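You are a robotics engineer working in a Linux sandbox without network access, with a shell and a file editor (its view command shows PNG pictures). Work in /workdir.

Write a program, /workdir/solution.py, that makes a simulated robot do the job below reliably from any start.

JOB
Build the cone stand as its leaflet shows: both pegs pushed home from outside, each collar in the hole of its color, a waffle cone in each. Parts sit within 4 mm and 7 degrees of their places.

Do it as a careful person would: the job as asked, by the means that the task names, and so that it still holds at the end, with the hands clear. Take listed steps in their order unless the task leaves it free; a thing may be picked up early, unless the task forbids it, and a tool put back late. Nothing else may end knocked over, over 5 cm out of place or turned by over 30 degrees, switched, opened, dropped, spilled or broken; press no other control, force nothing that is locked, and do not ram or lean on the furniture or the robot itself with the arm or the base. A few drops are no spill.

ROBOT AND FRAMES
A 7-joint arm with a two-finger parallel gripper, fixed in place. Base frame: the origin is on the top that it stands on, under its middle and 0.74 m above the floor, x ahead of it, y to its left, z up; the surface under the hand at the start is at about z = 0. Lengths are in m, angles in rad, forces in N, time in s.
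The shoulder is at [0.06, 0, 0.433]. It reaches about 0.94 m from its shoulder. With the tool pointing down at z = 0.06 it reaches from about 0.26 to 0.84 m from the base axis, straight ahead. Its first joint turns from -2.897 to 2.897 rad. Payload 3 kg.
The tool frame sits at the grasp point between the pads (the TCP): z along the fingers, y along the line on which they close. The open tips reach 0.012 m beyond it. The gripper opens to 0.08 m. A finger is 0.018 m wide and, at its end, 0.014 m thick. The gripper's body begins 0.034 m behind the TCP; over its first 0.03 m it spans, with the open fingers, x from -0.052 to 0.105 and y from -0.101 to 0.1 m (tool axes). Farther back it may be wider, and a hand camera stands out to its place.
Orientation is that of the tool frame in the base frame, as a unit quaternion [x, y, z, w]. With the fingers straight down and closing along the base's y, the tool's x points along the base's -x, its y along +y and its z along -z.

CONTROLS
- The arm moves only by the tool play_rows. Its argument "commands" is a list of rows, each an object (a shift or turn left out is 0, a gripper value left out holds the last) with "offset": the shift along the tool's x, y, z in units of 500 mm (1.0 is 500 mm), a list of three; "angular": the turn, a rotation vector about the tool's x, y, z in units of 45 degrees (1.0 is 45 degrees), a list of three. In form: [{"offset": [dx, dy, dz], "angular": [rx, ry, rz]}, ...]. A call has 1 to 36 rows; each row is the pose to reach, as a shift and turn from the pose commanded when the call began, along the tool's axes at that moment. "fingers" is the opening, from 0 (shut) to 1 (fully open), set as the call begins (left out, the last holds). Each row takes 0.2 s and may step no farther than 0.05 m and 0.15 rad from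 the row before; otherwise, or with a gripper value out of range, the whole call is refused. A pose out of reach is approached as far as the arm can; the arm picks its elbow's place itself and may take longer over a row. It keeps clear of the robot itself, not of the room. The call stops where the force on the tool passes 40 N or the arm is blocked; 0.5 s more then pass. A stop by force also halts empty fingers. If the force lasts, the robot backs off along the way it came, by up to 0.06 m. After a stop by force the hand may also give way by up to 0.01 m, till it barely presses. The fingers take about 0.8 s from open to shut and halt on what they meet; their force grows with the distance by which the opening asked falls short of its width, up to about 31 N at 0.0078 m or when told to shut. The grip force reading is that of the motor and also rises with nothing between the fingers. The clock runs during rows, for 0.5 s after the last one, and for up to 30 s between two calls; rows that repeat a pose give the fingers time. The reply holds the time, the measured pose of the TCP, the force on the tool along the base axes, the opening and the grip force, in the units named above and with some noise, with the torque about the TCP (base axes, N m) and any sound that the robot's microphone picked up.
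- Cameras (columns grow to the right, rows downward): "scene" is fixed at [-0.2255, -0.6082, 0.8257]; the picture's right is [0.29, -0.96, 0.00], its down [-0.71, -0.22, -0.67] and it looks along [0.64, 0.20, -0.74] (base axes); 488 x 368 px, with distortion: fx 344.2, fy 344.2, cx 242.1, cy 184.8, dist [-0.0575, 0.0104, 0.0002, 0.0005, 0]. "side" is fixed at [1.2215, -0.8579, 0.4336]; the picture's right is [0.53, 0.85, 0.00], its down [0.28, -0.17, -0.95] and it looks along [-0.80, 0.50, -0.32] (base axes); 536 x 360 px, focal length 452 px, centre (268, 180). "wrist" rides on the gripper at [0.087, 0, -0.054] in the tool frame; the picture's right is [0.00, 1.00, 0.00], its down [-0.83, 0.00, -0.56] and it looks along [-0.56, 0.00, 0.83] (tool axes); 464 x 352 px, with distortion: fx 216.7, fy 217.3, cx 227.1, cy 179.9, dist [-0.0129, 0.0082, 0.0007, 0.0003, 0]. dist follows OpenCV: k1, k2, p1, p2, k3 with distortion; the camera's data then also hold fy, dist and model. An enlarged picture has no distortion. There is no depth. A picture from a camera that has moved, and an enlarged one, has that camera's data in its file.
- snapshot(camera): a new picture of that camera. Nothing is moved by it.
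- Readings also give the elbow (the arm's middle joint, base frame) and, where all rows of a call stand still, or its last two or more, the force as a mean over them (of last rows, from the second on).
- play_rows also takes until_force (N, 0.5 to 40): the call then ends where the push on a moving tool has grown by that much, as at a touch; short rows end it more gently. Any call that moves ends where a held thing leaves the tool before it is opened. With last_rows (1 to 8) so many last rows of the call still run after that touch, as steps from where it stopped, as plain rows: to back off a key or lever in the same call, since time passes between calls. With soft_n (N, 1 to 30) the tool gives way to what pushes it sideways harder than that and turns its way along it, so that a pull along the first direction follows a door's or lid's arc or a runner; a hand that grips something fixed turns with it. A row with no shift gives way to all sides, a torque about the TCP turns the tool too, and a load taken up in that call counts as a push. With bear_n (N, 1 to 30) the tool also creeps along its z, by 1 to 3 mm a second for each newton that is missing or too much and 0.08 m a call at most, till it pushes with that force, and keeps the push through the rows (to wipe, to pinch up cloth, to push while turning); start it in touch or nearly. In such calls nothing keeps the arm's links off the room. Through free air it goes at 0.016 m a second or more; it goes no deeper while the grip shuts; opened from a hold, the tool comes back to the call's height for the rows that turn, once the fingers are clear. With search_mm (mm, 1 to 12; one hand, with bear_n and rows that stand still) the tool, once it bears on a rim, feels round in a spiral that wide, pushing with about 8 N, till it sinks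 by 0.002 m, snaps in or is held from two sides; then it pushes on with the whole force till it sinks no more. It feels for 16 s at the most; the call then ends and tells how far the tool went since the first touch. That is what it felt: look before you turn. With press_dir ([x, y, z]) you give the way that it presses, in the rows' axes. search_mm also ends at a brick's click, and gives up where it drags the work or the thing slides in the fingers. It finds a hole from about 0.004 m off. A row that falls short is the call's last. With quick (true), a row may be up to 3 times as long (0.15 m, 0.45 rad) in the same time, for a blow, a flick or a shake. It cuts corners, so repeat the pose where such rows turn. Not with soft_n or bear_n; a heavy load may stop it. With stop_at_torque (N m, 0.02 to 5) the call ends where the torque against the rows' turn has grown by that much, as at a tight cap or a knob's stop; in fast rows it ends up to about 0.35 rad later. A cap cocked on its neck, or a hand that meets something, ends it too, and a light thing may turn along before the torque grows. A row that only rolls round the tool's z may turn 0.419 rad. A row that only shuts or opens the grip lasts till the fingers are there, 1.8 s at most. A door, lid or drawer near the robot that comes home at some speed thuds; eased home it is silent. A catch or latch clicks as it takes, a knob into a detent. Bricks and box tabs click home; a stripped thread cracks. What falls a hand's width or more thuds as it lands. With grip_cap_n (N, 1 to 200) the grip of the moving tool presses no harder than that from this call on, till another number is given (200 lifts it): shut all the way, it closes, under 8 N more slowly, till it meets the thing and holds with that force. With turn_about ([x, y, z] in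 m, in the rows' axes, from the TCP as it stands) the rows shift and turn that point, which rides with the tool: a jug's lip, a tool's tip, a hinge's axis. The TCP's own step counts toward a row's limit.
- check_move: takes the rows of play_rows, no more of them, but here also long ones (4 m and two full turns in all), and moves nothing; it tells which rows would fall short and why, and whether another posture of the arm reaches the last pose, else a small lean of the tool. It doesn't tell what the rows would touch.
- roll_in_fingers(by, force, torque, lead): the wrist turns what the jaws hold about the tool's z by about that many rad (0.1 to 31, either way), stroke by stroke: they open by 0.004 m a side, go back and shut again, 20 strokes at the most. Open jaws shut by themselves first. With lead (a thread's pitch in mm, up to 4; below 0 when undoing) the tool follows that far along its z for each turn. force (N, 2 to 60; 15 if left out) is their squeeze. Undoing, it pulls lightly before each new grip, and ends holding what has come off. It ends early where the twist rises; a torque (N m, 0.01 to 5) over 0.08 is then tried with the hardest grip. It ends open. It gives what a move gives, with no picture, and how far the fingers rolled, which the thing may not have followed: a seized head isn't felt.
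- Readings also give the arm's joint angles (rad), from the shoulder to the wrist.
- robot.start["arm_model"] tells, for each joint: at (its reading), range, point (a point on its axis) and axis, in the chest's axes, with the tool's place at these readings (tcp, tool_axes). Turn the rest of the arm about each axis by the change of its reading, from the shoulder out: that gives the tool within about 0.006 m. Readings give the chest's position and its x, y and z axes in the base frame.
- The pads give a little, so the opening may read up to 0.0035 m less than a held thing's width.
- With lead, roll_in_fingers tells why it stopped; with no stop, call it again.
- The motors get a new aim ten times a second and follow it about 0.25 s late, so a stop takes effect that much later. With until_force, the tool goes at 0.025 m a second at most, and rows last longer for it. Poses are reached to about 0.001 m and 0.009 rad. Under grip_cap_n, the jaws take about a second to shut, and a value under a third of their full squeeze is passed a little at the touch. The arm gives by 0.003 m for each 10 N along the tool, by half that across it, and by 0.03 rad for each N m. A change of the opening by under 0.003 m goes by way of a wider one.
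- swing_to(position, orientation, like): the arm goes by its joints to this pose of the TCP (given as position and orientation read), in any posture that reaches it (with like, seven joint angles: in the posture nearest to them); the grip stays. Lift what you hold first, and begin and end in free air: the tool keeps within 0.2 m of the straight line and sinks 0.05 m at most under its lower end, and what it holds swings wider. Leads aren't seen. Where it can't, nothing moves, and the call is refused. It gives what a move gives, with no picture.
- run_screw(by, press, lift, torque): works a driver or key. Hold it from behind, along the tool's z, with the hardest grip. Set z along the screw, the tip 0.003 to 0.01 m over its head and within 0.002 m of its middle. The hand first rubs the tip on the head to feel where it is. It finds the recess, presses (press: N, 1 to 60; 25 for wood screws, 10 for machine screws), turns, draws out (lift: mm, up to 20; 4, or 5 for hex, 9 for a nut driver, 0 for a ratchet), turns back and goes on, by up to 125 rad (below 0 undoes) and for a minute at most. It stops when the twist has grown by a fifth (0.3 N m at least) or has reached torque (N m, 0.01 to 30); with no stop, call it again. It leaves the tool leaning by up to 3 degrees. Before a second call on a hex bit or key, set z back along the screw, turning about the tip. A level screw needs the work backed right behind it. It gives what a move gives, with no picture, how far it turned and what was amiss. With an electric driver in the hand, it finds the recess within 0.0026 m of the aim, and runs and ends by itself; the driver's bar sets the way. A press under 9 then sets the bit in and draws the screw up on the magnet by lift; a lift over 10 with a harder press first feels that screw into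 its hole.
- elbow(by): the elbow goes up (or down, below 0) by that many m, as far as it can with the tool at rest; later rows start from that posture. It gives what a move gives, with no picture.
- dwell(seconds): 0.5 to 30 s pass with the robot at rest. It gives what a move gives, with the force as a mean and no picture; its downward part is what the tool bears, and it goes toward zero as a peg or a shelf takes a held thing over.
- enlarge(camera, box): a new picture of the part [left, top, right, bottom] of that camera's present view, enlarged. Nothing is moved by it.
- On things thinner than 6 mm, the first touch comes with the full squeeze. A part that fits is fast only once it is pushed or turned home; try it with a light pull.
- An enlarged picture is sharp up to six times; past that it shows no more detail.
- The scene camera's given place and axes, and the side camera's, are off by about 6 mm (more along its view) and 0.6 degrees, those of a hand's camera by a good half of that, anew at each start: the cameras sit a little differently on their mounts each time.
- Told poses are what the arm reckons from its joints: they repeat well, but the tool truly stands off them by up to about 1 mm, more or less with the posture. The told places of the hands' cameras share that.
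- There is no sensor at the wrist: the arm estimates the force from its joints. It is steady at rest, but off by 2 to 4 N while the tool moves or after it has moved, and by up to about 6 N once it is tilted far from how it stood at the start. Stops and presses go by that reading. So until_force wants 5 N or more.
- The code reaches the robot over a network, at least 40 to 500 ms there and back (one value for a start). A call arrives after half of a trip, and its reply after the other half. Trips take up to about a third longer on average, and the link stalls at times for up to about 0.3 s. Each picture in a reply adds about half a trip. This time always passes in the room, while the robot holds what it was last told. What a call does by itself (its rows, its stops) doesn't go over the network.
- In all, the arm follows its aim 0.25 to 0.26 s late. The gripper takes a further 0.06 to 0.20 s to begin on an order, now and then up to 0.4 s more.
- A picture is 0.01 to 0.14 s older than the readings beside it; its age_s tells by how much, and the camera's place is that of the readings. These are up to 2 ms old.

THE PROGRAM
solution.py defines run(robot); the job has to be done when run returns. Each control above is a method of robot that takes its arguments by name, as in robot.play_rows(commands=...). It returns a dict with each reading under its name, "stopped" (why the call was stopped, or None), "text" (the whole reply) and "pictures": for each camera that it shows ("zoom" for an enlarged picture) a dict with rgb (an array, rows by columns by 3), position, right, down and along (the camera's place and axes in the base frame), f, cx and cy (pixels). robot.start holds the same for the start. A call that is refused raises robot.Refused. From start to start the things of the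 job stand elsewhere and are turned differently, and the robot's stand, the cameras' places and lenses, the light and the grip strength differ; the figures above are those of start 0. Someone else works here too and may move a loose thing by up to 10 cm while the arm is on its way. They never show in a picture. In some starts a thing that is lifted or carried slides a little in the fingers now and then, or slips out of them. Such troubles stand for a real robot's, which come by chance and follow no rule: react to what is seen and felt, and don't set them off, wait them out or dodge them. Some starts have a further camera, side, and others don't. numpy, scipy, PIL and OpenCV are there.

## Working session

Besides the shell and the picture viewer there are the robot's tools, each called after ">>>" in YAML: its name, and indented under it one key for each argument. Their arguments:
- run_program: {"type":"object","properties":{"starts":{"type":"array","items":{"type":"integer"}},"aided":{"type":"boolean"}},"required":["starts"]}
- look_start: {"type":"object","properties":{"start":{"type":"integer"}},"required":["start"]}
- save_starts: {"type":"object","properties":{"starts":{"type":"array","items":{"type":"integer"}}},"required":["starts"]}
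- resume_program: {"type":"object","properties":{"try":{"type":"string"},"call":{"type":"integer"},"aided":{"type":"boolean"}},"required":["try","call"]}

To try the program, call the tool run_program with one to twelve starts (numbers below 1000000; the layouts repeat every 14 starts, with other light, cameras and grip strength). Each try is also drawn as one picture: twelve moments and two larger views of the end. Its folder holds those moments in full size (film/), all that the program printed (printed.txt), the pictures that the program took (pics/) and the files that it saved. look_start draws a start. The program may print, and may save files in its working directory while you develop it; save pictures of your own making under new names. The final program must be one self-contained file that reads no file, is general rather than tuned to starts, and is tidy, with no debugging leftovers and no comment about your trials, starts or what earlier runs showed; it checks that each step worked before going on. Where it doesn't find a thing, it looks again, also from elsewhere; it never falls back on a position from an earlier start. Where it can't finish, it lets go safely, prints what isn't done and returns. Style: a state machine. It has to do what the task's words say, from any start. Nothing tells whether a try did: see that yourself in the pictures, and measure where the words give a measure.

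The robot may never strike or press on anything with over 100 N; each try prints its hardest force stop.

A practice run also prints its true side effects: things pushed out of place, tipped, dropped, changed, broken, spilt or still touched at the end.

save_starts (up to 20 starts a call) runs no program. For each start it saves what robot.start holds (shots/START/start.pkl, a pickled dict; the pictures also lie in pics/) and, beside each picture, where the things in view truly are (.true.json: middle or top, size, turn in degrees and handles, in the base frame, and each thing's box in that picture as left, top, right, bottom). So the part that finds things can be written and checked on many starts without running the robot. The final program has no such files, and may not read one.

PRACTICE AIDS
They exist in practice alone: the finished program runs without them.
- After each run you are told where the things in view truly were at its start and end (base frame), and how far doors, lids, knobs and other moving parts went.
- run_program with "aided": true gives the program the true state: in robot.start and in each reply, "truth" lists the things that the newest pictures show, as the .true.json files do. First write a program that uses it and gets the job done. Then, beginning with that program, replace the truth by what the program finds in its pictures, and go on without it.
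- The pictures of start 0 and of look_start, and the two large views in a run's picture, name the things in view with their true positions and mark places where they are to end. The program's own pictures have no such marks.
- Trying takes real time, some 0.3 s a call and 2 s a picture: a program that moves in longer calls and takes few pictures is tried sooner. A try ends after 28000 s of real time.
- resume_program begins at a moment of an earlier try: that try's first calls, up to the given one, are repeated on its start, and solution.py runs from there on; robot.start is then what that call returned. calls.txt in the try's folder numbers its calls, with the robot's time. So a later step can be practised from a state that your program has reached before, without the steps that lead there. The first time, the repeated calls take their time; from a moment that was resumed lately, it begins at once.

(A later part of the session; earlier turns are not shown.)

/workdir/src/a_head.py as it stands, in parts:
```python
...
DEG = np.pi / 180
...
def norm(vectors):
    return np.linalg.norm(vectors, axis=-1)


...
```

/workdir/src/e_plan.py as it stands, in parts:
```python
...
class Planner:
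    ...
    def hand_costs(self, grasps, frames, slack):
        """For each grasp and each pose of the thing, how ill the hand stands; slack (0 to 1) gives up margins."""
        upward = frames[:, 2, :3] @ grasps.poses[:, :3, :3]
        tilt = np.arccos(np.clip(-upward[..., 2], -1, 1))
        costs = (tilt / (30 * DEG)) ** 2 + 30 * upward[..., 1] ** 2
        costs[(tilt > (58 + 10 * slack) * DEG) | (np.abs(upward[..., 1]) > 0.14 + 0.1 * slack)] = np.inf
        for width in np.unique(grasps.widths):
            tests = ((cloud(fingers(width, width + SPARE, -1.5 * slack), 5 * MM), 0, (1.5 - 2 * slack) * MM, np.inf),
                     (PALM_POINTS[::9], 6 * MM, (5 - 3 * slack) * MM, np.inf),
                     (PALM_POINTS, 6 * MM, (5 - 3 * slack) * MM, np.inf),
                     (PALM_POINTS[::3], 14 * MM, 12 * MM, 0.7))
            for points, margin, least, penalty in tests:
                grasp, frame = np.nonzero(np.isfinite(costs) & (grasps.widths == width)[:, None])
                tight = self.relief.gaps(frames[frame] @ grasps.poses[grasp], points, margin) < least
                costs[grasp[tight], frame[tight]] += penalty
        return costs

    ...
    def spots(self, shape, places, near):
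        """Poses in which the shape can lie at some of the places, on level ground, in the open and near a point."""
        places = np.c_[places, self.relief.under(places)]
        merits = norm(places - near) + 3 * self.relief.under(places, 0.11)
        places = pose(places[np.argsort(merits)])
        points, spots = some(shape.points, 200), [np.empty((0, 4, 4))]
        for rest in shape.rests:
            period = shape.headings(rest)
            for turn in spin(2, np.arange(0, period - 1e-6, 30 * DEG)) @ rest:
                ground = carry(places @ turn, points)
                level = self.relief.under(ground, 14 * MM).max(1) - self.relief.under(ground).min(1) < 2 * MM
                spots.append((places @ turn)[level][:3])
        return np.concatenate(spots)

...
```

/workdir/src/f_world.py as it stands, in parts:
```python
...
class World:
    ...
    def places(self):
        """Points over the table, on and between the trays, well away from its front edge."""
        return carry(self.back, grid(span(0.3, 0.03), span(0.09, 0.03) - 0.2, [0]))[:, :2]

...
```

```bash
                log('   plan',NAMES[B.part.shape],'interim' if B.interim else '','w%.0f'%(B.move.width*1e3),*['%s tilt %.0f cam %.0f'%(t[:3,3]*1e3,np.degrees(np.arccos(-t[2,2]*0.999999))*np.sign(t[2,0]),np.degrees(np.arctan2(t[1,0],t[0,0]))) for t in (a,b)])
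            if name=='calibrate': log('   mount',B.mount[:3,3]*1e3,rotvec(B.mount)*1e3,'drift',B.arm.drift*1e3,'seat',B.arm.seat[:3,3]*1e3,_m(B.world.foot),_truth(B,B.world.foot))
            return nxt
        g.__name__=name; setattr(B,name,g)
    for n in 'survey search calibrate choose plan inspect pick carry align redirect insert release check review recover give_up finish'.split(): state(n)
    look=B.look
    def look2(points):
        v=look(points); v.n=R.pics; _REC.append(('view',R.pics,dict(R.pic),_state(B),R.truth)); log('   pic %d #%d f%.0f'%(R.pics,R.n,v.f)); return v
    B.look=look2
    confirm=B.world.confirm
    def confirm2(views,item,*a):
        before=item.pose; r=confirm(views,item,*a); _REC.append(('fit',views[-1].n,NAMES[item.shape],before,item.pose,r))
        log('     %s %s %s d %s %.1f %s'%(NAMES[item.shape],r,_m(item),(middle(item)-middle(Thing(item.shape,before)))*1e3,deviation(item,before)[1]/DEG,_truth(B,item))); return r
    B.world.confirm=confirm2
    find=B.world.find
    def find2(view,items,*a):
        find(view,items,*a)
        for i in items:
            if i.pose is not None: _REC.append(('fit',view.n,NAMES[i.shape],i.pose,i.pose,True)); log('     found',NAMES[i.shape],middle(i)*1e3,_m(i),_truth(B,i))
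        log('     missing',[NAMES[i.shape] for i in items if i.pose is None])
    B.world.find=find2
    fih=B.find_in_hand
    def fih2(view):
        before,g=B.part.pose,B.move.grasp; r=fih(view); d=inverse(B.move.grasp)@g; _REC.append(('fit',view.n,NAMES[B.part.shape],before,B.part.pose,r))
        log('     in hand %s %s d %s %s %s'%(r,_m(B.part),d[:3,3]*1e3,rotvec(d)/DEG,_truth(B,B.part))); return r
    B.find_in_hand=fih2
def run(robot):
    R=Spy(robot); resumed=None
    if 'arm_model' not in robot.start:
        rec=pickle.load(open('/workdir/runs/%s/rec.pkl'%RESUME[0],'rb')); R.start=rec[0]; R.n=RESUME[1]
        resumed=[e for e in rec[1:] if e[0]=='state' and e[2]==RESUME[1] and (len(RESUME)<3 or e[1]==RESUME[2])][0]
    _REC.append({k:v for k,v in R.start.items()})
    B=Builder(R); _wrap(B)
    if resumed:
        _restore(B,resumed[3]); B.arm.reading=pose(-B.arm.drift)@B.arm.tool; B.survey=getattr(B,resumed[1])
    try: B.build()
    except Exception: log(traceback.format_exc()); raise
    finally:
        pickle.dump(_REC,open('rec.pkl','wb'))
        if B.world.back is not None:
            for s in SLOTS:
                p=B.world.occupant(s)
                if p: d=deviation(p,B.world.base()@s.place); log('END',s.name,'%.1f mm %.1f deg'%(d[0]*1e3,d[1]/DEG))
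        print('cpu %.0f calls %d pics %d'%(time.process_time()-_T0,R.n,R.pics))
E
cat > dev/mk.sh <<'E'
#!/bin/bash
# mk.sh [final | 'RESUME tuple']
cd /workdir
if [ "$1" = final ]; then cat src/*.py > solution.py; else (cat src/*.py dev/hook.py; echo "RESUME=${1:-None}") > solution.py; fi
python3 -m py_compile solution.py && wc -l solution.py
E
chmod +x dev/mk.sh; dev/mk.sh
cat > dev/p1.py <<'E'
# plans for all slots on true layouts
exec(open('/workdir/dev/lib.py').read())
class FR:
    Refused=KeyError
for s in eval(sys.argv[1]):
    R=FR(); R.start=pickle.load(open(f'/workdir/shots/{s}/start.pkl','rb')); B=Builder(R); W=B.world; T=truth_things(s)
    for t in T:
        it=next(i for i in W.items if i.shape is t.shape and i.pose is None); it.pose=t.pose
    if len(W.missing())>2: print(s,'incomplete',[NAMES[i.shape] for i in W.missing()]); continue
    rack=[t for t in T if t.shape is RACK][0]; W.trays[0].pose=raised(rack.pose@spin(2,-np.pi/2)@pose((-0.080,0.0055,0)),-0.018)
    C=[t.pose[:3,3] for t in T if t.shape in COLLARS.values()]; K=[t.pose[:3,3] for t in T if t.shape is CONE]
    d=C[-1]-C[0]; W.trays[1].pose=pose(((np.mean(C,0)+np.mean(K,0))/2+(0.001,0.004,0))*(1,1,0),(0,0,np.arctan2(d[1],d[0])-np.pi/2))
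    W.chart(); print('--- start',s)
    while B.choose()==B.plan:
        t0=time.time(); r=B.plan()
        if r!=B.inspect: print('FAIL',B.slot.name); break
        a,b=B.part.pose@B.move.grasp,B.move.goal@B.move.grasp; q,c=B.arm.chain.solve(np.array([a,b]))
        print('%-26s w%2.0f'%(B.slot.name,B.move.width*1e3),*['[%4.0f %4.0f %5.1f] tilt %3.0f cam %4.0f c%.1f |'%(*t[:3,3]*1e3,np.degrees(np.arccos(-t[2,2]*0.999999))*np.sign(t[2,0]),np.degrees(np.arctan2(t[1,0],t[0,0])),cc) for t,cc in zip((a,b),c)],'%.1fs'%(time.time()-t0))
        B.part.pose=raised(B.move.goal,-3*MM*B.interim)
E
python3 dev/p1.py '[0,1]'
```

```text
1700 solution.py
--- start 0
left dish                  w 3 [ 152 -322  33.0] tilt   5 cam   90 c0.1 | [ 460 -290  39.0] tilt   5 cam   90 c0.1 | 2.4s
right dish                 w 3 [  42 -407  33.0] tilt  -0 cam   90 c0.0 | [ 584 -290  39.0] tilt  -0 cam  -90 c0.1 | 0.6s
left upright               w 8 [ 112 -233 128.7] tilt  30 cam   90 c1.0 | [ 327 -291 123.7] tilt  30 cam   90 c0.1 | 1.0s
right upright              w 8 [  57 -233 128.7] tilt  30 cam   90 c1.2 | [ 607 -291 123.7] tilt  30 cam   90 c0.1 | 0.5s
rack                       w19 [ 222 -343  24.0] tilt   0 cam  180 c0.0 | [ 467 -290 112.0] tilt   0 cam   90 c0.1 | 0.9s
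left peg                   w16 [ 138 -482  25.0] tilt   5 cam   -0 c0.2 | [ 312 -290 129.4] tilt   5 cam  180 c0.1 | 0.3s
right peg                  w16 [  45 -482  25.0] tilt   0 cam    0 c0.2 | [ 623 -290 129.4] tilt   0 cam  180 c0.0 | 0.2s
purple collar              w53 [ 705 -300  35.0] tilt   5 cam  135 c0.0 | [ 375 -290 131.5] tilt   5 cam  165 c0.0 | 0.6s
pink collar                w53 [ 702 -466  34.8] tilt -10 cam  150 c0.1 | [ 434 -289 131.3] tilt -10 cam  150 c0.1 | 0.9s
black collar               w 9 [ 697 -236  34.3] tilt  20 cam  150 c0.0 | [ 496 -312 130.8] tilt  20 cam  165 c0.0 | 0.5s
blue collar                w53 [ 704 -383  31.5] tilt  -0 cam -165 c0.0 | [ 560 -290 128.0] tilt  -0 cam -165 c0.0 | 1.3s
cone in the purple collar  w25 [ 795 -299  90.3] tilt -55 cam -180 c1.4 | [ 438 -450  16.9] tilt  46 cam -180 c0.1 | 3.7s
cone in the purple collar  w49 [ 367 -450  29.6] tilt  39 cam    0 c0.9 | [ 377 -295 155.5] tilt -40 cam  -60 c0.2 | 0.9s
cone in the pink collar    w25 [ 796 -218  90.3] tilt -55 cam -120 c0.4 | [ 438 -450  16.9] tilt  46 cam -180 c0.1 | 3.0s
cone in the pink collar    w49 [ 367 -450  29.6] tilt  39 cam    0 c0.9 | [ 440 -294 155.5] tilt -40 cam  -45 c0.2 | 0.6s
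cone in the black collar   w25 [ 793 -467  91.4] tilt -55 cam -180 c3.5 | [ 485 -450  18.3] tilt  46 cam    0 c1.1 | 5.0s
cone in the black collar   w49 [ 557 -450  30.5] tilt  29 cam -180 c0.0 | [ 503 -295 154.5] tilt -50 cam  -45 c0.2 | 0.4s
There is no way to grip the cone in the blue collar.
FAIL cone in the blue collar
--- start 1
left dish                  w 3 [  99 -322  33.0] tilt   5 cam   93 c0.2 | [ 405 -293  39.0] tilt   5 cam   85 c0.1 | 0.4s
right dish                 w 3 [  -6 -413  33.0] tilt  -0 cam   93 c0.0 | [ 528 -303  39.0] tilt  -0 cam  -95 c0.0 | 0.4s
left upright               w 8 [  54 -235 128.7] tilt  30 cam   93 c1.1 | [ 272 -282 123.7] tilt  30 cam   85 c0.1 | 0.4s
right upright              w 8 [  -1 -238 128.7] tilt  30 cam   93 c0.9 | [ 551 -306 123.7] tilt  30 cam   85 c0.1 | 0.9s
rack                       w19 [ 170 -338  26.0] tilt   0 cam -177 c0.0 | [ 412 -293 114.0] tilt   0 cam   85 c0.1 | 0.2s
left peg                   w16 [  96 -482  25.0] tilt   5 cam -177 c0.1 | [ 256 -279 129.4] tilt   5 cam   -5 c0.9 | 0.2s
right peg                  w16 [   1 -488  25.0] tilt   0 cam    3 c0.1 | [ 567 -307 129.4] tilt   0 cam  175 c0.0 | 0.1s
purple collar              w53 [ 654 -299  35.0] tilt   0 cam -135 c0.0 | [ 319 -285 131.5] tilt   0 cam  175 c0.2 | 0.4s
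pink collar                w53 [ 654 -467  31.5] tilt  -0 cam  180 c0.0 | [ 381 -290 128.0] tilt  -0 cam -170 c0.0 | 0.7s
black collar               w 9 [ 646 -236  34.6] tilt  15 cam  150 c0.0 | [ 438 -317 131.1] tilt  15 cam  160 c0.0 | 0.4s
blue collar                w53 [ 654 -383  31.5] tilt  -0 cam -165 c0.0 | [ 505 -301 128.0] tilt  -0 cam -170 c0.0 | 0.5s
cone in the purple collar  w25 [ 743 -299  91.4] tilt -55 cam -180 c1.6 | [ 429 -450  18.3] tilt  46 cam    0 c1.1 | 3.1s
cone in the purple collar  w49 [ 502 -450  29.6] tilt  39 cam -180 c0.1 | [ 322 -290 155.5] tilt -40 cam  -65 c0.2 | 0.7s
cone in the pink collar    w25 [ 747 -218  90.3] tilt -55 cam -105 c0.3 | [ 431 -450  16.9] tilt  46 cam    0 c1.1 | 2.2s
cone in the pink collar    w49 [ 502 -450  29.6] tilt  39 cam -180 c0.1 | [ 385 -294 155.5] tilt -40 cam  -50 c0.2 | 0.3s
cone in the black collar   w25 [ 745 -468  90.3] tilt -55 cam -165 c0.6 | [ 431 -450  16.9] tilt  46 cam    0 c1.1 | 5.1s
cone in the black collar   w49 [ 502 -450  29.6] tilt  39 cam  180 c0.1 | [ 446 -300 155.5] tilt -40 cam  -50 c0.2 | 0.3s
cone in the blue collar    w25 [ 745 -385  90.3] tilt -55 cam -150 c0.6 | [ 681 -378  26.9] tilt  46 cam   60 c0.5 | 2.7s
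cone in the blue collar    w49 [ 716 -318  40.8] tilt  24 cam -120 c0.1 | [ 509 -306 153.9] tilt -55 cam  -50 c0.2 | 0.6s
```

```bash
cd /workdir; wc -l src/*.py; python3 - <<'E'
s=open('src/e_plan.py').read()
s=s.replace("costs = (tilt / (30 * DEG)) ** 2 + 30 * upward[..., 1] ** 2","costs = (tilt / (35 * DEG)) ** 2 + tilt / (25 * DEG) + 30 * upward[..., 1] ** 2")
s=s.replace('''                spots.append((places @ turn)[level][:3])
''','''                while level.any():
                    spots.append(places[level.argmax()][None] @ turn)
                    level &= norm((places - places[level.argmax()])[:, :2, 3]) > 0.11
''')
open('src/e_plan.py','w').write(s)
E
python3 dev/p1.py '[0,1]' | grep -v "dish\|peg"
```

```text
  107 src/a_head.py
  265 src/b_shapes.py
  290 src/c_vision.py
  147 src/d_arm.py
  205 src/e_plan.py
  196 src/f_world.py
  386 src/g_builder.py
 1596 total
--- start 0
left upright               w 8 [ 112 -233 128.8] tilt  25 cam   90 c1.7 | [ 327 -291 123.8] tilt  25 cam   90 c0.1 | 1.5s
right upright              w 8 [  57 -233 128.8] tilt  25 cam   90 c1.9 | [ 607 -291 123.8] tilt  25 cam   90 c0.1 | 0.8s
rack                       w19 [ 222 -343  24.0] tilt   0 cam  180 c0.0 | [ 467 -290 112.0] tilt   0 cam   90 c0.1 | 1.4s
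purple collar              w53 [ 705 -300  35.0] tilt   5 cam  135 c0.0 | [ 375 -290 131.5] tilt   5 cam  165 c0.0 | 0.6s
pink collar                w53 [ 702 -466  34.8] tilt -10 cam  150 c0.1 | [ 434 -289 131.3] tilt -10 cam  150 c0.1 | 1.0s
black collar               w 9 [ 697 -236  34.3] tilt  20 cam  150 c0.0 | [ 496 -312 130.8] tilt  20 cam  165 c0.0 | 0.7s
blue collar                w53 [ 704 -383  31.5] tilt  -0 cam -165 c0.0 | [ 560 -290 128.0] tilt  -0 cam -165 c0.0 | 1.1s
cone in the purple collar  w25 [ 795 -299  90.3] tilt -55 cam -180 c1.4 | [ 438 -450  16.9] tilt  46 cam -180 c0.1 | 4.0s
cone in the purple collar  w49 [ 367 -450  29.6] tilt  39 cam    0 c0.9 | [ 377 -295 155.5] tilt -40 cam  -60 c0.2 | 0.5s
cone in the pink collar    w25 [ 796 -218  90.3] tilt -55 cam -120 c0.4 | [ 438 -450  16.9] tilt  46 cam -180 c0.1 | 2.7s
cone in the pink collar    w49 [ 367 -450  29.6] tilt  39 cam    0 c0.9 | [ 440 -294 155.5] tilt -40 cam  -45 c0.2 | 0.6s
cone in the black collar   w25 [ 794 -382  92.2] tilt -45 cam  165 c0.6 | [ 227 -402  27.5] tilt  56 cam  150 c0.1 | 3.2s
cone in the black collar   w49 [ 162 -365  38.6] tilt  49 cam  -30 c1.4 | [ 501 -293 156.4] tilt -30 cam  -45 c0.2 | 0.6s
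cone in the blue collar    w25 [ 794 -466  92.2] tilt -45 cam  165 c1.9 | [ 227 -402  27.5] tilt  56 cam  150 c0.1 | 3.8s
cone in the blue collar    w49 [ 162 -365  38.6] tilt  49 cam  -30 c1.4 | [ 563 -293 156.4] tilt -30 cam  -45 c0.1 | 0.6s
--- start 1
left upright               w 8 [  54 -235 128.8] tilt  25 cam   93 c1.8 | [ 272 -282 123.8] tilt  25 cam   85 c0.1 | 0.8s
right upright              w 8 [  -1 -238 130.8] tilt  20 cam   93 c2.2 | [ 551 -307 125.8] tilt  20 cam   85 c0.1 | 0.5s
rack                       w19 [ 170 -338  26.0] tilt   0 cam -177 c0.0 | [ 412 -293 114.0] tilt   0 cam   85 c0.1 | 0.1s
purple collar              w53 [ 654 -299  35.0] tilt   0 cam -135 c0.0 | [ 319 -285 131.5] tilt   0 cam  175 c0.2 | 0.6s
pink collar                w53 [ 654 -467  31.5] tilt  -0 cam  180 c0.0 | [ 381 -290 128.0] tilt  -0 cam -170 c0.0 | 1.0s
black collar               w 9 [ 646 -236  34.6] tilt  15 cam  150 c0.0 | [ 438 -317 131.1] tilt  15 cam  160 c0.0 | 0.3s
blue collar                w53 [ 654 -383  31.5] tilt  -0 cam -165 c0.0 | [ 505 -301 128.0] tilt  -0 cam -170 c0.0 | 0.5s
cone in the purple collar  w25 [ 743 -299  91.4] tilt -55 cam -180 c1.6 | [ 102 -379  28.3] tilt  46 cam  -30 c1.2 | 2.7s
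cone in the purple collar  w49 [ 166 -416  39.1] tilt  44 cam  150 c0.1 | [ 321 -289 156.0] tilt -35 cam  -65 c0.2 | 0.8s
cone in the pink collar    w25 [ 747 -218  90.3] tilt -55 cam -105 c0.3 | [ 104 -380  26.9] tilt  46 cam  -30 c1.2 | 3.4s
cone in the pink collar    w49 [ 166 -416  39.1] tilt  44 cam  150 c0.1 | [ 384 -294 156.0] tilt -35 cam  -50 c0.2 | 0.6s
cone in the black collar   w25 [ 743 -383  91.4] tilt -55 cam  180 c1.2 | [ 102 -379  28.3] tilt  46 cam  -30 c1.2 | 3.3s
cone in the black collar   w49 [ 166 -416  39.1] tilt  44 cam  150 c0.1 | [ 446 -299 156.0] tilt -35 cam  -50 c0.2 | 0.6s
cone in the blue collar    w25 [ 745 -468  90.3] tilt -55 cam -165 c0.6 | [ 104 -380  26.9] tilt  46 cam  -30 c1.2 | 2.5s
cone in the blue collar    w49 [ 166 -416  39.1] tilt  44 cam  150 c0.1 | [ 508 -305 156.0] tilt -35 cam  -50 c0.2 | 0.3s
```

```bash
cd /workdir; dev/mk.sh
```

```text
1702 solution.py
```

>>> run_program:
  starts: [0]
  aided: true

```text
start 0: the program ran to its end; ended at 1094 s after 331 calls; force stops 0; side effects: none; picture: runs/014_start0/film.png
truly, at the start (base frame, m): slate foot middle [0.467, -0.29, 0.012], turned 0.0 degrees; drip dish middle [0.097, -0.322, 0.021], turned 0.0 degrees; upright middle [0.057, -0.232, 0.076], turned 0.0 degrees; locking peg middle [0.059, -0.482, 0.019], turned 0.0 degrees; drip dish middle [0.097, -0.407, 0.021], turned 0.0 degrees; upright middle [0.112, -0.232, 0.076], turned 0.0 degrees; locking peg middle [0.125, -0.482, 0.019], turned 180.0 degrees; cone rack middle [0.222, -0.343, 0.022], turned 90.0 degrees; cone collar middle [0.704, -0.467, 0.019], turned 0.0 degrees; waffle cone middle [0.798, -0.467, 0.07], turned 0.0 degrees; cone collar middle [0.704, -0.383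, 0.019], turned 0.0 degrees; waffle cone middle [0.798, -0.383, 0.07], turned 0.0 degrees; cone collar middle [0.704, -0.299, 0.019], turned 0.0 degrees; waffle cone middle [0.798, -0.299, 0.07], turned 0.0 degrees; cone collar middle [0.704, -0.215, 0.019], turned 0.0 degrees; waffle cone middle [0.798, -0.215, 0.07], turned 0.0 degrees
truly, at the end (base frame, m): slate foot middle [0.463, -0.29, 0.012], turned 0.0 degrees; drip dish middle [0.402, -0.291, 0.027], turned 0.0 degrees; upright middle [0.6, -0.289, 0.071], turned 0.0 degrees; locking peg middle [0.059, -0.482, 0.019], turned 0.0 degrees; drip dish middle [0.525, -0.29, 0.027], turned -179.0 degrees; upright middle [0.271, -0.289, 0.027], turned -180.0 degrees; locking peg middle [0.201, -0.268, 0.017], turned 8.0 degrees; cone rack middle [0.462, -0.29, 0.076], turned 0.0 degrees; cone collar middle [0.704, -0.467, 0.019], turned 0.0 degrees; waffle cone middle [0.798, -0.467, 0.07], turned 0.0 degrees; cone collar middle [0.704, -0.383, 0.019], turned 0.0 degrees; waffle cone middle [0.798, -0.383, 0.07], turned 0.0 degrees; cone collar middle [0.704, -0.299, 0.019], turned 0.0 degrees; waffle cone middle [0.798, -0.299, 0.07], turned 0.0 degrees; cone collar middle [0.704, -0.215, 0.019], turned 0.0 degrees; waffle cone middle [0.798, -0.215, 0.07], turned 0.0 degrees
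pick: the fingers did not close on the part for the rack
Not done: left upright, rack, left peg, right peg, purple collar, pink collar, black collar, blue collar, cone in the purple collar, cone in the pink collar, cone in the black collar, cone in the blue collar
cpu 119 calls 331 pics 83
```

```bash
cd /workdir; head -150 runs/014_start0/dev.txt | cut -c1-200
```

```text
== survey #0 cpu0 
   #1 t2 9  [ 487.3 -116.1  360.2] F [ 0.1 -1.5 -1.6] w80.0  
== search #1 cpu0 
   #2 t4 6  [ 488.  -116.4  420.3] F [-1.  -1.4 -1.4] w80.0  
   #3 t11 27 {'fingers': 1.0} [ 484.4 -386.7  420.4] F [-0.8 -0.2 -1. ] w80.0  
   pic 1 #4 f216
     found foot [ 471.4 -285.7   12.2] sup 0.94 col 0.85 seen 0.59 ERR [4.4 4.3 0.2] yaw 0.1 tilt 0.0/0
     missing []
== search #4 cpu3 
== calibrate #4 cpu3 
   #5 t19 21 {'fingers': 1.0} [ 484.7 -355.1  420.3] F [-0.1 -0.5 -1.6] w80.0  
   #6 t24 21 {'fingers': 1.0} [ 482.6 -322.2  422. ] F [ 0.  -0.5 -1.7] w80.0  
   #7 t26 8  [ 483.  -322.7  331.1] F [-0.6 -2.2 -1. ] w80.0  
   pic 2 #8 f303
   #9 t30 15 {'fingers': 1.0} [ 454.7 -323.1  331. ] F [-1.6 -0.9 -1. ] w80.0  
   pic 3 #10 f294
   #11 t36 22 {'fingers': 1.0} [ 431.9 -283.5  332.2] F [ 0.2 -1.4 -1.4] w80.0  
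   pic 4 #12 f351
   #13 t43 29 {'fingers': 1.0} [ 474.  -247.5  332. ] F [-1.1 -1.9 -0.9] w80.0  
   pic 5 #14 f347
   mount [-2.9 -1.5  0.6] [ 0.6 -3.1 -2.1] drift [0.9 1.5 0.5] seat [ 86.6   0.1 -53.5] sup 0.89 col 0.86 seen 0.68 ERR [ 1.2 -0.6 -0.3] yaw 0.1 tilt 0.1/0
== search #14 cpu4 
   #15 t46 8  [ 473.8 -247.9  415.4] F [-1.6 -2.  -2. ] w80.0  
   #16 t51 20 {'fingers': 1.0} [ 603.4 -249.9  415.9] F [-0.8 -0.4 -2. ] w80.0  
   #17 t56 19 {'fingers': 1.0} [ 722.8 -251.5  415.2] F [-1.3 -0.2 -0.6] w80.0  
   pic 6 #18 f265
     found ctray [ 752.5 -335.9   17.2] sup 0.81 col 0.45 seen 0.56 
     missing ['ptray']
== search #18 cpu10 
   #19 t63 3  [ 722.9 -251.6  420.1] F [-0.6  0.4 -1. ] w80.0  
   #20 t69 25 {'fingers': 1.0} [ 429.4 -270.1  419.9] F [ 0.3 -0.9 -0.8] w80.0  
   #21 t75 24 {'fingers': 1.0} [ 154.6 -289.4  420. ] F [-0.1 -1.1 -1.1] w80.0  
   pic 7 #22 f257
     found ptray [ 142.6 -337.1   17.3] sup 0.60 col 0.35 seen 0.59 
     missing []
== search #22 cpu13 
== search #22 cpu13 
== calibrate #22 cpu13 
   #23 t85 28 {'fingers': 1.0} [ 320.  -302.9  420.5] F [-0.4 -0.9 -1.7] w80.0  
   #24 t91 27 {'fingers': 1.0} [ 475.4 -318.4  420.4] F [-1.4  0.  -1.8] w80.0  
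   #25 t95 15  [ 476.7 -318.2  205. ] F [-0.3 -1.4  0.2] w80.0  
   pic 8 #26 f216
   #27 t101 24 {'fingers': 1.0} [ 457.9 -317.1  205.4] F [-0.6 -0.9 -1.4] w80.0  
   pic 9 #28 f216
   #29 t106 19 {'fingers': 1.0} [ 448.5 -301.5  205.5] F [ 0.9 -1.1  0.4] w80.0  
   #30 t110 18 {'fingers': 1.0} [ 439.6 -288.   205.3] F [-1.1 -1.  -0.2] w80.0  
   pic 10 #31 f216
   #32 t116 24 {'fingers': 1.0} [ 456.  -274.6  205.2] F [-1.  -0.3 -0.2] w80.0  
   #33 t122 23 {'fingers': 1.0} [ 470.8 -262.1  205.3] F [-0.1 -2.3 -1.2] w80.0  
   pic 11 #34 f216
   mount [-2.6 -1.   0.7] [ 1.5 -4.  -2.1] drift [0.8 1.4 0.3] seat [ 86.5   0.  -53.7] sup 0.88 col 0.85 seen 0.66 ERR [ 1.1 -0.1 -0.1] yaw 0.1 tilt 0.1/0
== search #34 cpu14 
   #35 t125 8  [ 470.5 -262.5  293.6] F [ 0.8 -1.4 -1.2] w80.0  
   #36 t130 23 {'fingers': 1.0} [ 384.8 -285.7  294.7] F [ 0.1 -2.2 -2. ] w80.0  
   #37 t136 22 {'fingers': 1.0} [ 235.7 -326.2  294.1] F [ 1.3  0.9 -1.5] w80.0  
   #38 t141 22 {'fingers': 1.0} [ 155.9 -348.   294.3] F [-0.8 -0.6 -1.7] w80.0  
   pic 12 #39 f262
     ptray True sup 0.58 col 0.37 seen 0.60 d [-0.1  0.1 -0. ] 0.1 
     found dish [  98.2 -321.    21.2] sup 0.80 col 0.93 seen 0.50 ERR [ 0.4 -0.4 -0.1] yaw 0.0 tilt 0.0/0
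     found dish [  97.7 -405.3   21.1] sup 0.67 col 0.64 seen 0.67 ERR [-0.1  0.3 -0.2] yaw -0.0 tilt 0.0/0
     found upright [  58.1 -231.1   75.9] sup 0.67 col 0.91 seen 0.38 ERR [ 0.3 -0.6 -0.4] yaw 0.3 tilt 0.0/0
     found upright [ 113.3 -230.9   75.9] sup 0.55 col 0.60 seen 0.40 ERR [ 0.5 -0.3 -0.4] yaw -0.2 tilt 0.0/0
     found rack [ 225.8 -341.2   14.4] sup 0.68 col 0.65 seen 0.77 ERR [ 3.   0.4 -7.8] yaw 0.0 tilt 0.0/0
     found peg [  59.2 -482.    19.2] sup 0.63 col 0.69 seen 0.71 ERR [-0.6 -1.4 -0.1] yaw -0.2 tilt 0.0/0
     found peg [ 125.3 -481.9   19.2] sup 0.55 col 0.62 seen 0.73 ERR [-0.5 -1.3 -0.1] yaw -0.4 tilt 0.0/0
     missing []
== search #39 cpu24 
   #40 t157 23 {'fingers': 1.0} [ 304.2 -347.1  294.2] F [ 0.  -1.  -0.9] w80.0  
   #41 t162 23 {'fingers': 1.0} [ 579.7 -346.6  295.7] F [-0.1 -0.9 -2.3] w80.0  
   #42 t168 23 {'fingers': 1.0} [ 728.1 -343.   294.6] F [-0.5 -2.2  0. ] w80.0  
   pic 13 #43 f280
     ctray True sup 0.78 col 0.54 seen 0.71 d [ 1.  -1.  -0.3] 0.1 
     found purple [ 705.4 -298.1   19.2] sup 0.92 col 0.70 seen 0.53 ERR [ 0.6 -0.5 -0.1] yaw 1.1 tilt 0.0/0
     found pink [ 705.5 -466.5   19.2] sup 0.88 col 0.61 seen 0.55 ERR [ 0.7 -0.9 -0.1] yaw 6.2 tilt 0.0/0
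     found black [ 705.3 -214.1   19.2] sup 0.89 col 0.59 seen 0.54 ERR [ 0.5 -0.6 -0.1] yaw 1.2 tilt 0.0/0
     found blue [ 705.2 -382.    19.2] sup 0.93 col 0.63 seen 0.54 ERR [ 0.4 -0.4 -0.1] yaw -11.5 tilt 0.0/0
     found cone [ 799.5 -382.2   70.2] sup 0.92 col 0.85 seen 0.85 ERR [ 0.7 -0.7 -0.1] yaw 0.8 tilt 180.0/0
     found cone [ 799.5 -298.    70.2] sup 0.90 col 0.85 seen 0.85 ERR [ 0.7 -0.5 -0.1] yaw 2.8 tilt 180.0/0
     found cone [ 799.7 -466.5   70.2] sup 0.89 col 0.82 seen 0.84 ERR [ 0.9 -1.  -0.1] yaw 2.5 tilt 180.0/0
     found cone [ 799.4 -214.    70.2] sup 0.84 col 0.84 seen 0.84 ERR [ 0.6 -0.4 -0.1] yaw 1.2 tilt 180.0/0
     missing []
== search #43 cpu28 
== choose #43 cpu28 
== plan #43 cpu28 left dish
   plan dish  w3 [ 152.8 -321.    33.2] tilt -0 cam 90 [ 352.3 -288.9   39.1] tilt 0 cam -90
== inspect #43 cpu29 left dish
   #44 t179 25 {'fingers': np.float64(0.21)} [ 578.7 -337.6  294.5] F [-1.9 -2.8 -1.3] w16.6  
   #45 t184 25 {'fingers': np.float64(0.21)} [ 302.3 -328.2  295.1] F [-0.6 -1.  -2.3] w16.6  
   #46 t190 25 {'fingers': np.float64(0.21)} [ 151.2 -322.2  294.4] F [-1.5 -0.9 -0.9] w16.6  
   #47 t193 10  [ 152.4 -322.2  177.2] F [ 1.1 -0.6 -1.3] w16.6  
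   pic 14 #48 f238
     ptray True sup 0.57 col 0.59 seen 0.25 d [0.8 0.2 0. ] 0.0 
     dish True sup 0.73 col 0.66 seen 0.71 d [ 0.3 -0.5 -0. ] 0.0 ERR [ 0.7 -0.9 -0.1] yaw 0.0 tilt 0.0/0
     dish True sup 0.63 col 0.66 seen 0.70 d [ 0.5 -0.8 -0. ] 0.1 ERR [ 0.4 -0.5 -0.2] yaw 0.0 tilt 0.0/0
     upright True sup 0.90 col 0.92 seen 0.15 d [ 0.2  0.4 -0.1] 0.1 ERR [ 0.5 -0.2 -0.4] yaw 0.2 tilt 0.0/0
     upright True sup 0.81 col 0.94 seen 0.23 d [ 0.1 -0.  -0. ] 0.2 ERR [ 0.6 -0.3 -0.4] yaw -0.4 tilt 0.0/0
     rack True sup 0.85 col 0.60 seen 0.64 d [-2.2 -0.7  7.7] 0.4 ERR [ 0.8 -0.3 -0.1] yaw -0.2 tilt 0.3/0
     peg True sup 0.56 col 0.69 seen 0.74 d [ 0.6  0.4 -0.1] 0.0 ERR [ 0.  -1.1 -0.2] yaw -0.3 tilt 0.0/0
     peg True sup 0.71 col 0.63 seen 0.63 d [ 0.7  0.3 -0. ] 0.0 ERR [ 0.2 -1.1 -0.1] yaw -0.4 tilt 0.0/0
== plan #48 cpu31 left dish
   plan dish  w3 [ 153.1 -321.5   33.1] tilt -0 cam 90 [ 352.3 -288.9   39.1] tilt 0 cam -90
== inspect #48 cpu31 left dish
   #49 t197 3  [ 152.7 -322.1  184.3] F [ 0.4  0.3 -1.3] w16.6  
   #50 t202 21 {'fingers': np.float64(0.21)} [ 152.2 -322.7  185.1] F [ 1.1 -1.1 -1.7] w16.6  
   #51 t206 20 {'fingers': np.float64(0.21)} [ 152.6 -322.9  184.6] F [ 0.6 -0.6 -2.1] w16.6  
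   #52 t211 20 {'fingers': np.float64(0.21)} [ 152.2 -322.3  185.3] F [-1.1 -1.2 -1.2] w16.6  
   #53 t213 3  [ 152.3 -323.1  176.4] F [ 0.1 -1.1 -2.1] w16.6  
   pic 15 #54 f236
     ptray True sup 0.72 col 0.63 seen 0.19 d [0.1 0.4 0. ] 0.0 
     dish True sup 0.73 col 0.67 seen 0.71 d [ 0.1  0.3 -0. ] 0.1 ERR [ 0.8 -0.7 -0.2] yaw 0.1 tilt 0.0/0
     dish True sup 0.62 col 0.61 seen 0.72 d [ 0.1 -0.   0. ] 0.3 ERR [ 0.5 -0.6 -0.2] yaw 0.3 tilt 0.0/0
     upright True sup 0.90 col 0.92 seen 0.15 d [ 0.   0.2 -0. ] 0.0 ERR [ 0.5  0.1 -0.5] yaw 0.2 tilt 0.0/0
     upright True sup 0.87 col 0.95 seen 0.23 d [0.1 0.2 0. ] 0.0 ERR [ 0.7 -0.1 -0.4] yaw -0.4 tilt 0.0/0
     rack True sup 0.85 col 0.64 seen 0.64 d [0.  0.2 0. ] 0.0 ERR [ 0.8 -0.1 -0.1] yaw -0.2 tilt 0.3/0
     peg True sup 0.53 col 0.66 seen 0.74 d [ 0.  0. -0.] 0.0 ERR [ 0.1 -1.  -0.2] yaw -0.3 tilt 0.0/0
     peg True sup 0.70 col 0.59 seen 0.63 d [-0.1  0.1 -0. ] 0.0 ERR [ 0.1 -1.  -0.2] yaw -0.3 tilt 0.0/0
== pick #54 cpu32 left dish
   #55 t219 22 {'until_force': 10} [ 152.4 -323.    93.1] F [-0.8  0.1 -0.5] w16.6  
   pic 16 #56 f402
     dish True sup 0.74 col 0.63 seen 0.63 d [-0.2 -0.8 -0.3] 0.1 ERR [ 0.6 -1.5 -0.5] yaw 0.0 tilt 0.1/0
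   #57 t224 17 {'until_force': 10} [ 152.4 -323.1   32.2] F [ 0.9 -1.3 -1.6] w16.6  
   #58 t226 6 {'fingers': 0.0, 'grip_cap_n': 200} [ 152.3 -323.1   32.2] F [ 1.5 -1.2 -1.7] w2.4  
   #59 t228 8  [ 152.9 -323.8   54.7] F [ 0.7 -0.5 -2.2] w2.4  
== carry #59 cpu32 left dish
   #60 t230 6  [ 152.8 -323.3  113.6] F [-1.2 -1.2 -1.9] w2.4  
   #61 t237 29  [ 251.6 -307.4  113.6] F [ 0.3 -0.4 -2.5] w2.4  
   #62 t244 29  [ 351.9 -290.3  113.2] F [-1.4 -0.4  0. ] w2.4  
   #63 t245 5  [ 351.5 -289.7   67.1] F [ 0.4 -1.3 -0.7] w2.4  
== align #63 cpu32 left dish
   pic 17 #64 f280
     in hand True sup 0.87 col 0.89 seen 0.46 d [-1.8 -0.   0.8] [ 0.2 -1.3  0.5] ERR [ 1.   1.9 -0.7] yaw -0.2 tilt 1.3/0
     foot True sup 0.65 col 0.80 seen 0.21 d [-0.5 -0.1  0.2] 0.0 ERR [ 0.7 -0.2  0.1] yaw 0.1 tilt 0.0/0
   #65 t248 3  [ 351.3 -291.4   66.8] F [ 0.7 -1.7 -1.1] w2.4  
   #66 t250 5 {'until_force': 7} [ 351.1 -292.8   54.6] F [-0.2 -0.9 -2.1] w2.4  
   pic 18 #67 f284
     in hand True sup 0.86 col 0.87 seen 0.46 d [-0.5  0.5  0.6] [ 0.5 -0.1  0.4] ERR [ 0.3  2.2 -1.4] yaw -1.0 tilt 0.4/1
     foot True sup 0.68 col 0.82 seen 0.18 d [-0.   0.3 -0. ] 0.0 ERR [0.7 0.1 0.1] yaw 0.1 tilt 0.1/0
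== redirect #67 cpu34 left dish
== carry #67 cpu34 left dish
   #68 t252 3  [ 351.1 -292.3   69.9] F [ 0.  -2.5 -1.6] w2.4  
   #69 t258 27  [ 407.  -290.5   68.3] F [ 1.2 -1.2 -2. ] w2.4  
   #70 t264 26  [ 458.9 -288.6   69.5] F [ 0.1 -1.5 -2.3] w2.4  
   #71 t266 3  [ 460.1 -288.4   68.1] F [ 0.5 -1.4 -2.2] w2.4  
== align #71 cpu34 left dish
   pic 19 #72 f283
     in hand True sup 0.82 col 0.91 seen 0.46 d [-0.2  0.1 -0.2] [ 0.  -0.2  0.1] ERR [ 1.1 -2.1 -0.8] yaw -0.5 tilt 0.3/2
     foot True sup 0.87 col 0.80 seen 0.22 d [ 1.  -0.5 -0.1] 0.1 ERR [ 1.7 -0.4 -0.1] yaw 0.1 tilt 0.1/0
   #73 t268 5 {'until_force': 7} [ 460.7 -287.2   54.8] F [ 0.2 -0.7 -2.3] w2.4  
   pic 20 #74 f282
     in hand True sup 0.82 col 0.88 seen 0.46 d [ 0.2 -0.  -0.1] [-0.1  0.  -0.2] ERR [ 0.7 -2.6 -0.4] yaw -0.8 tilt 0.2/2
```

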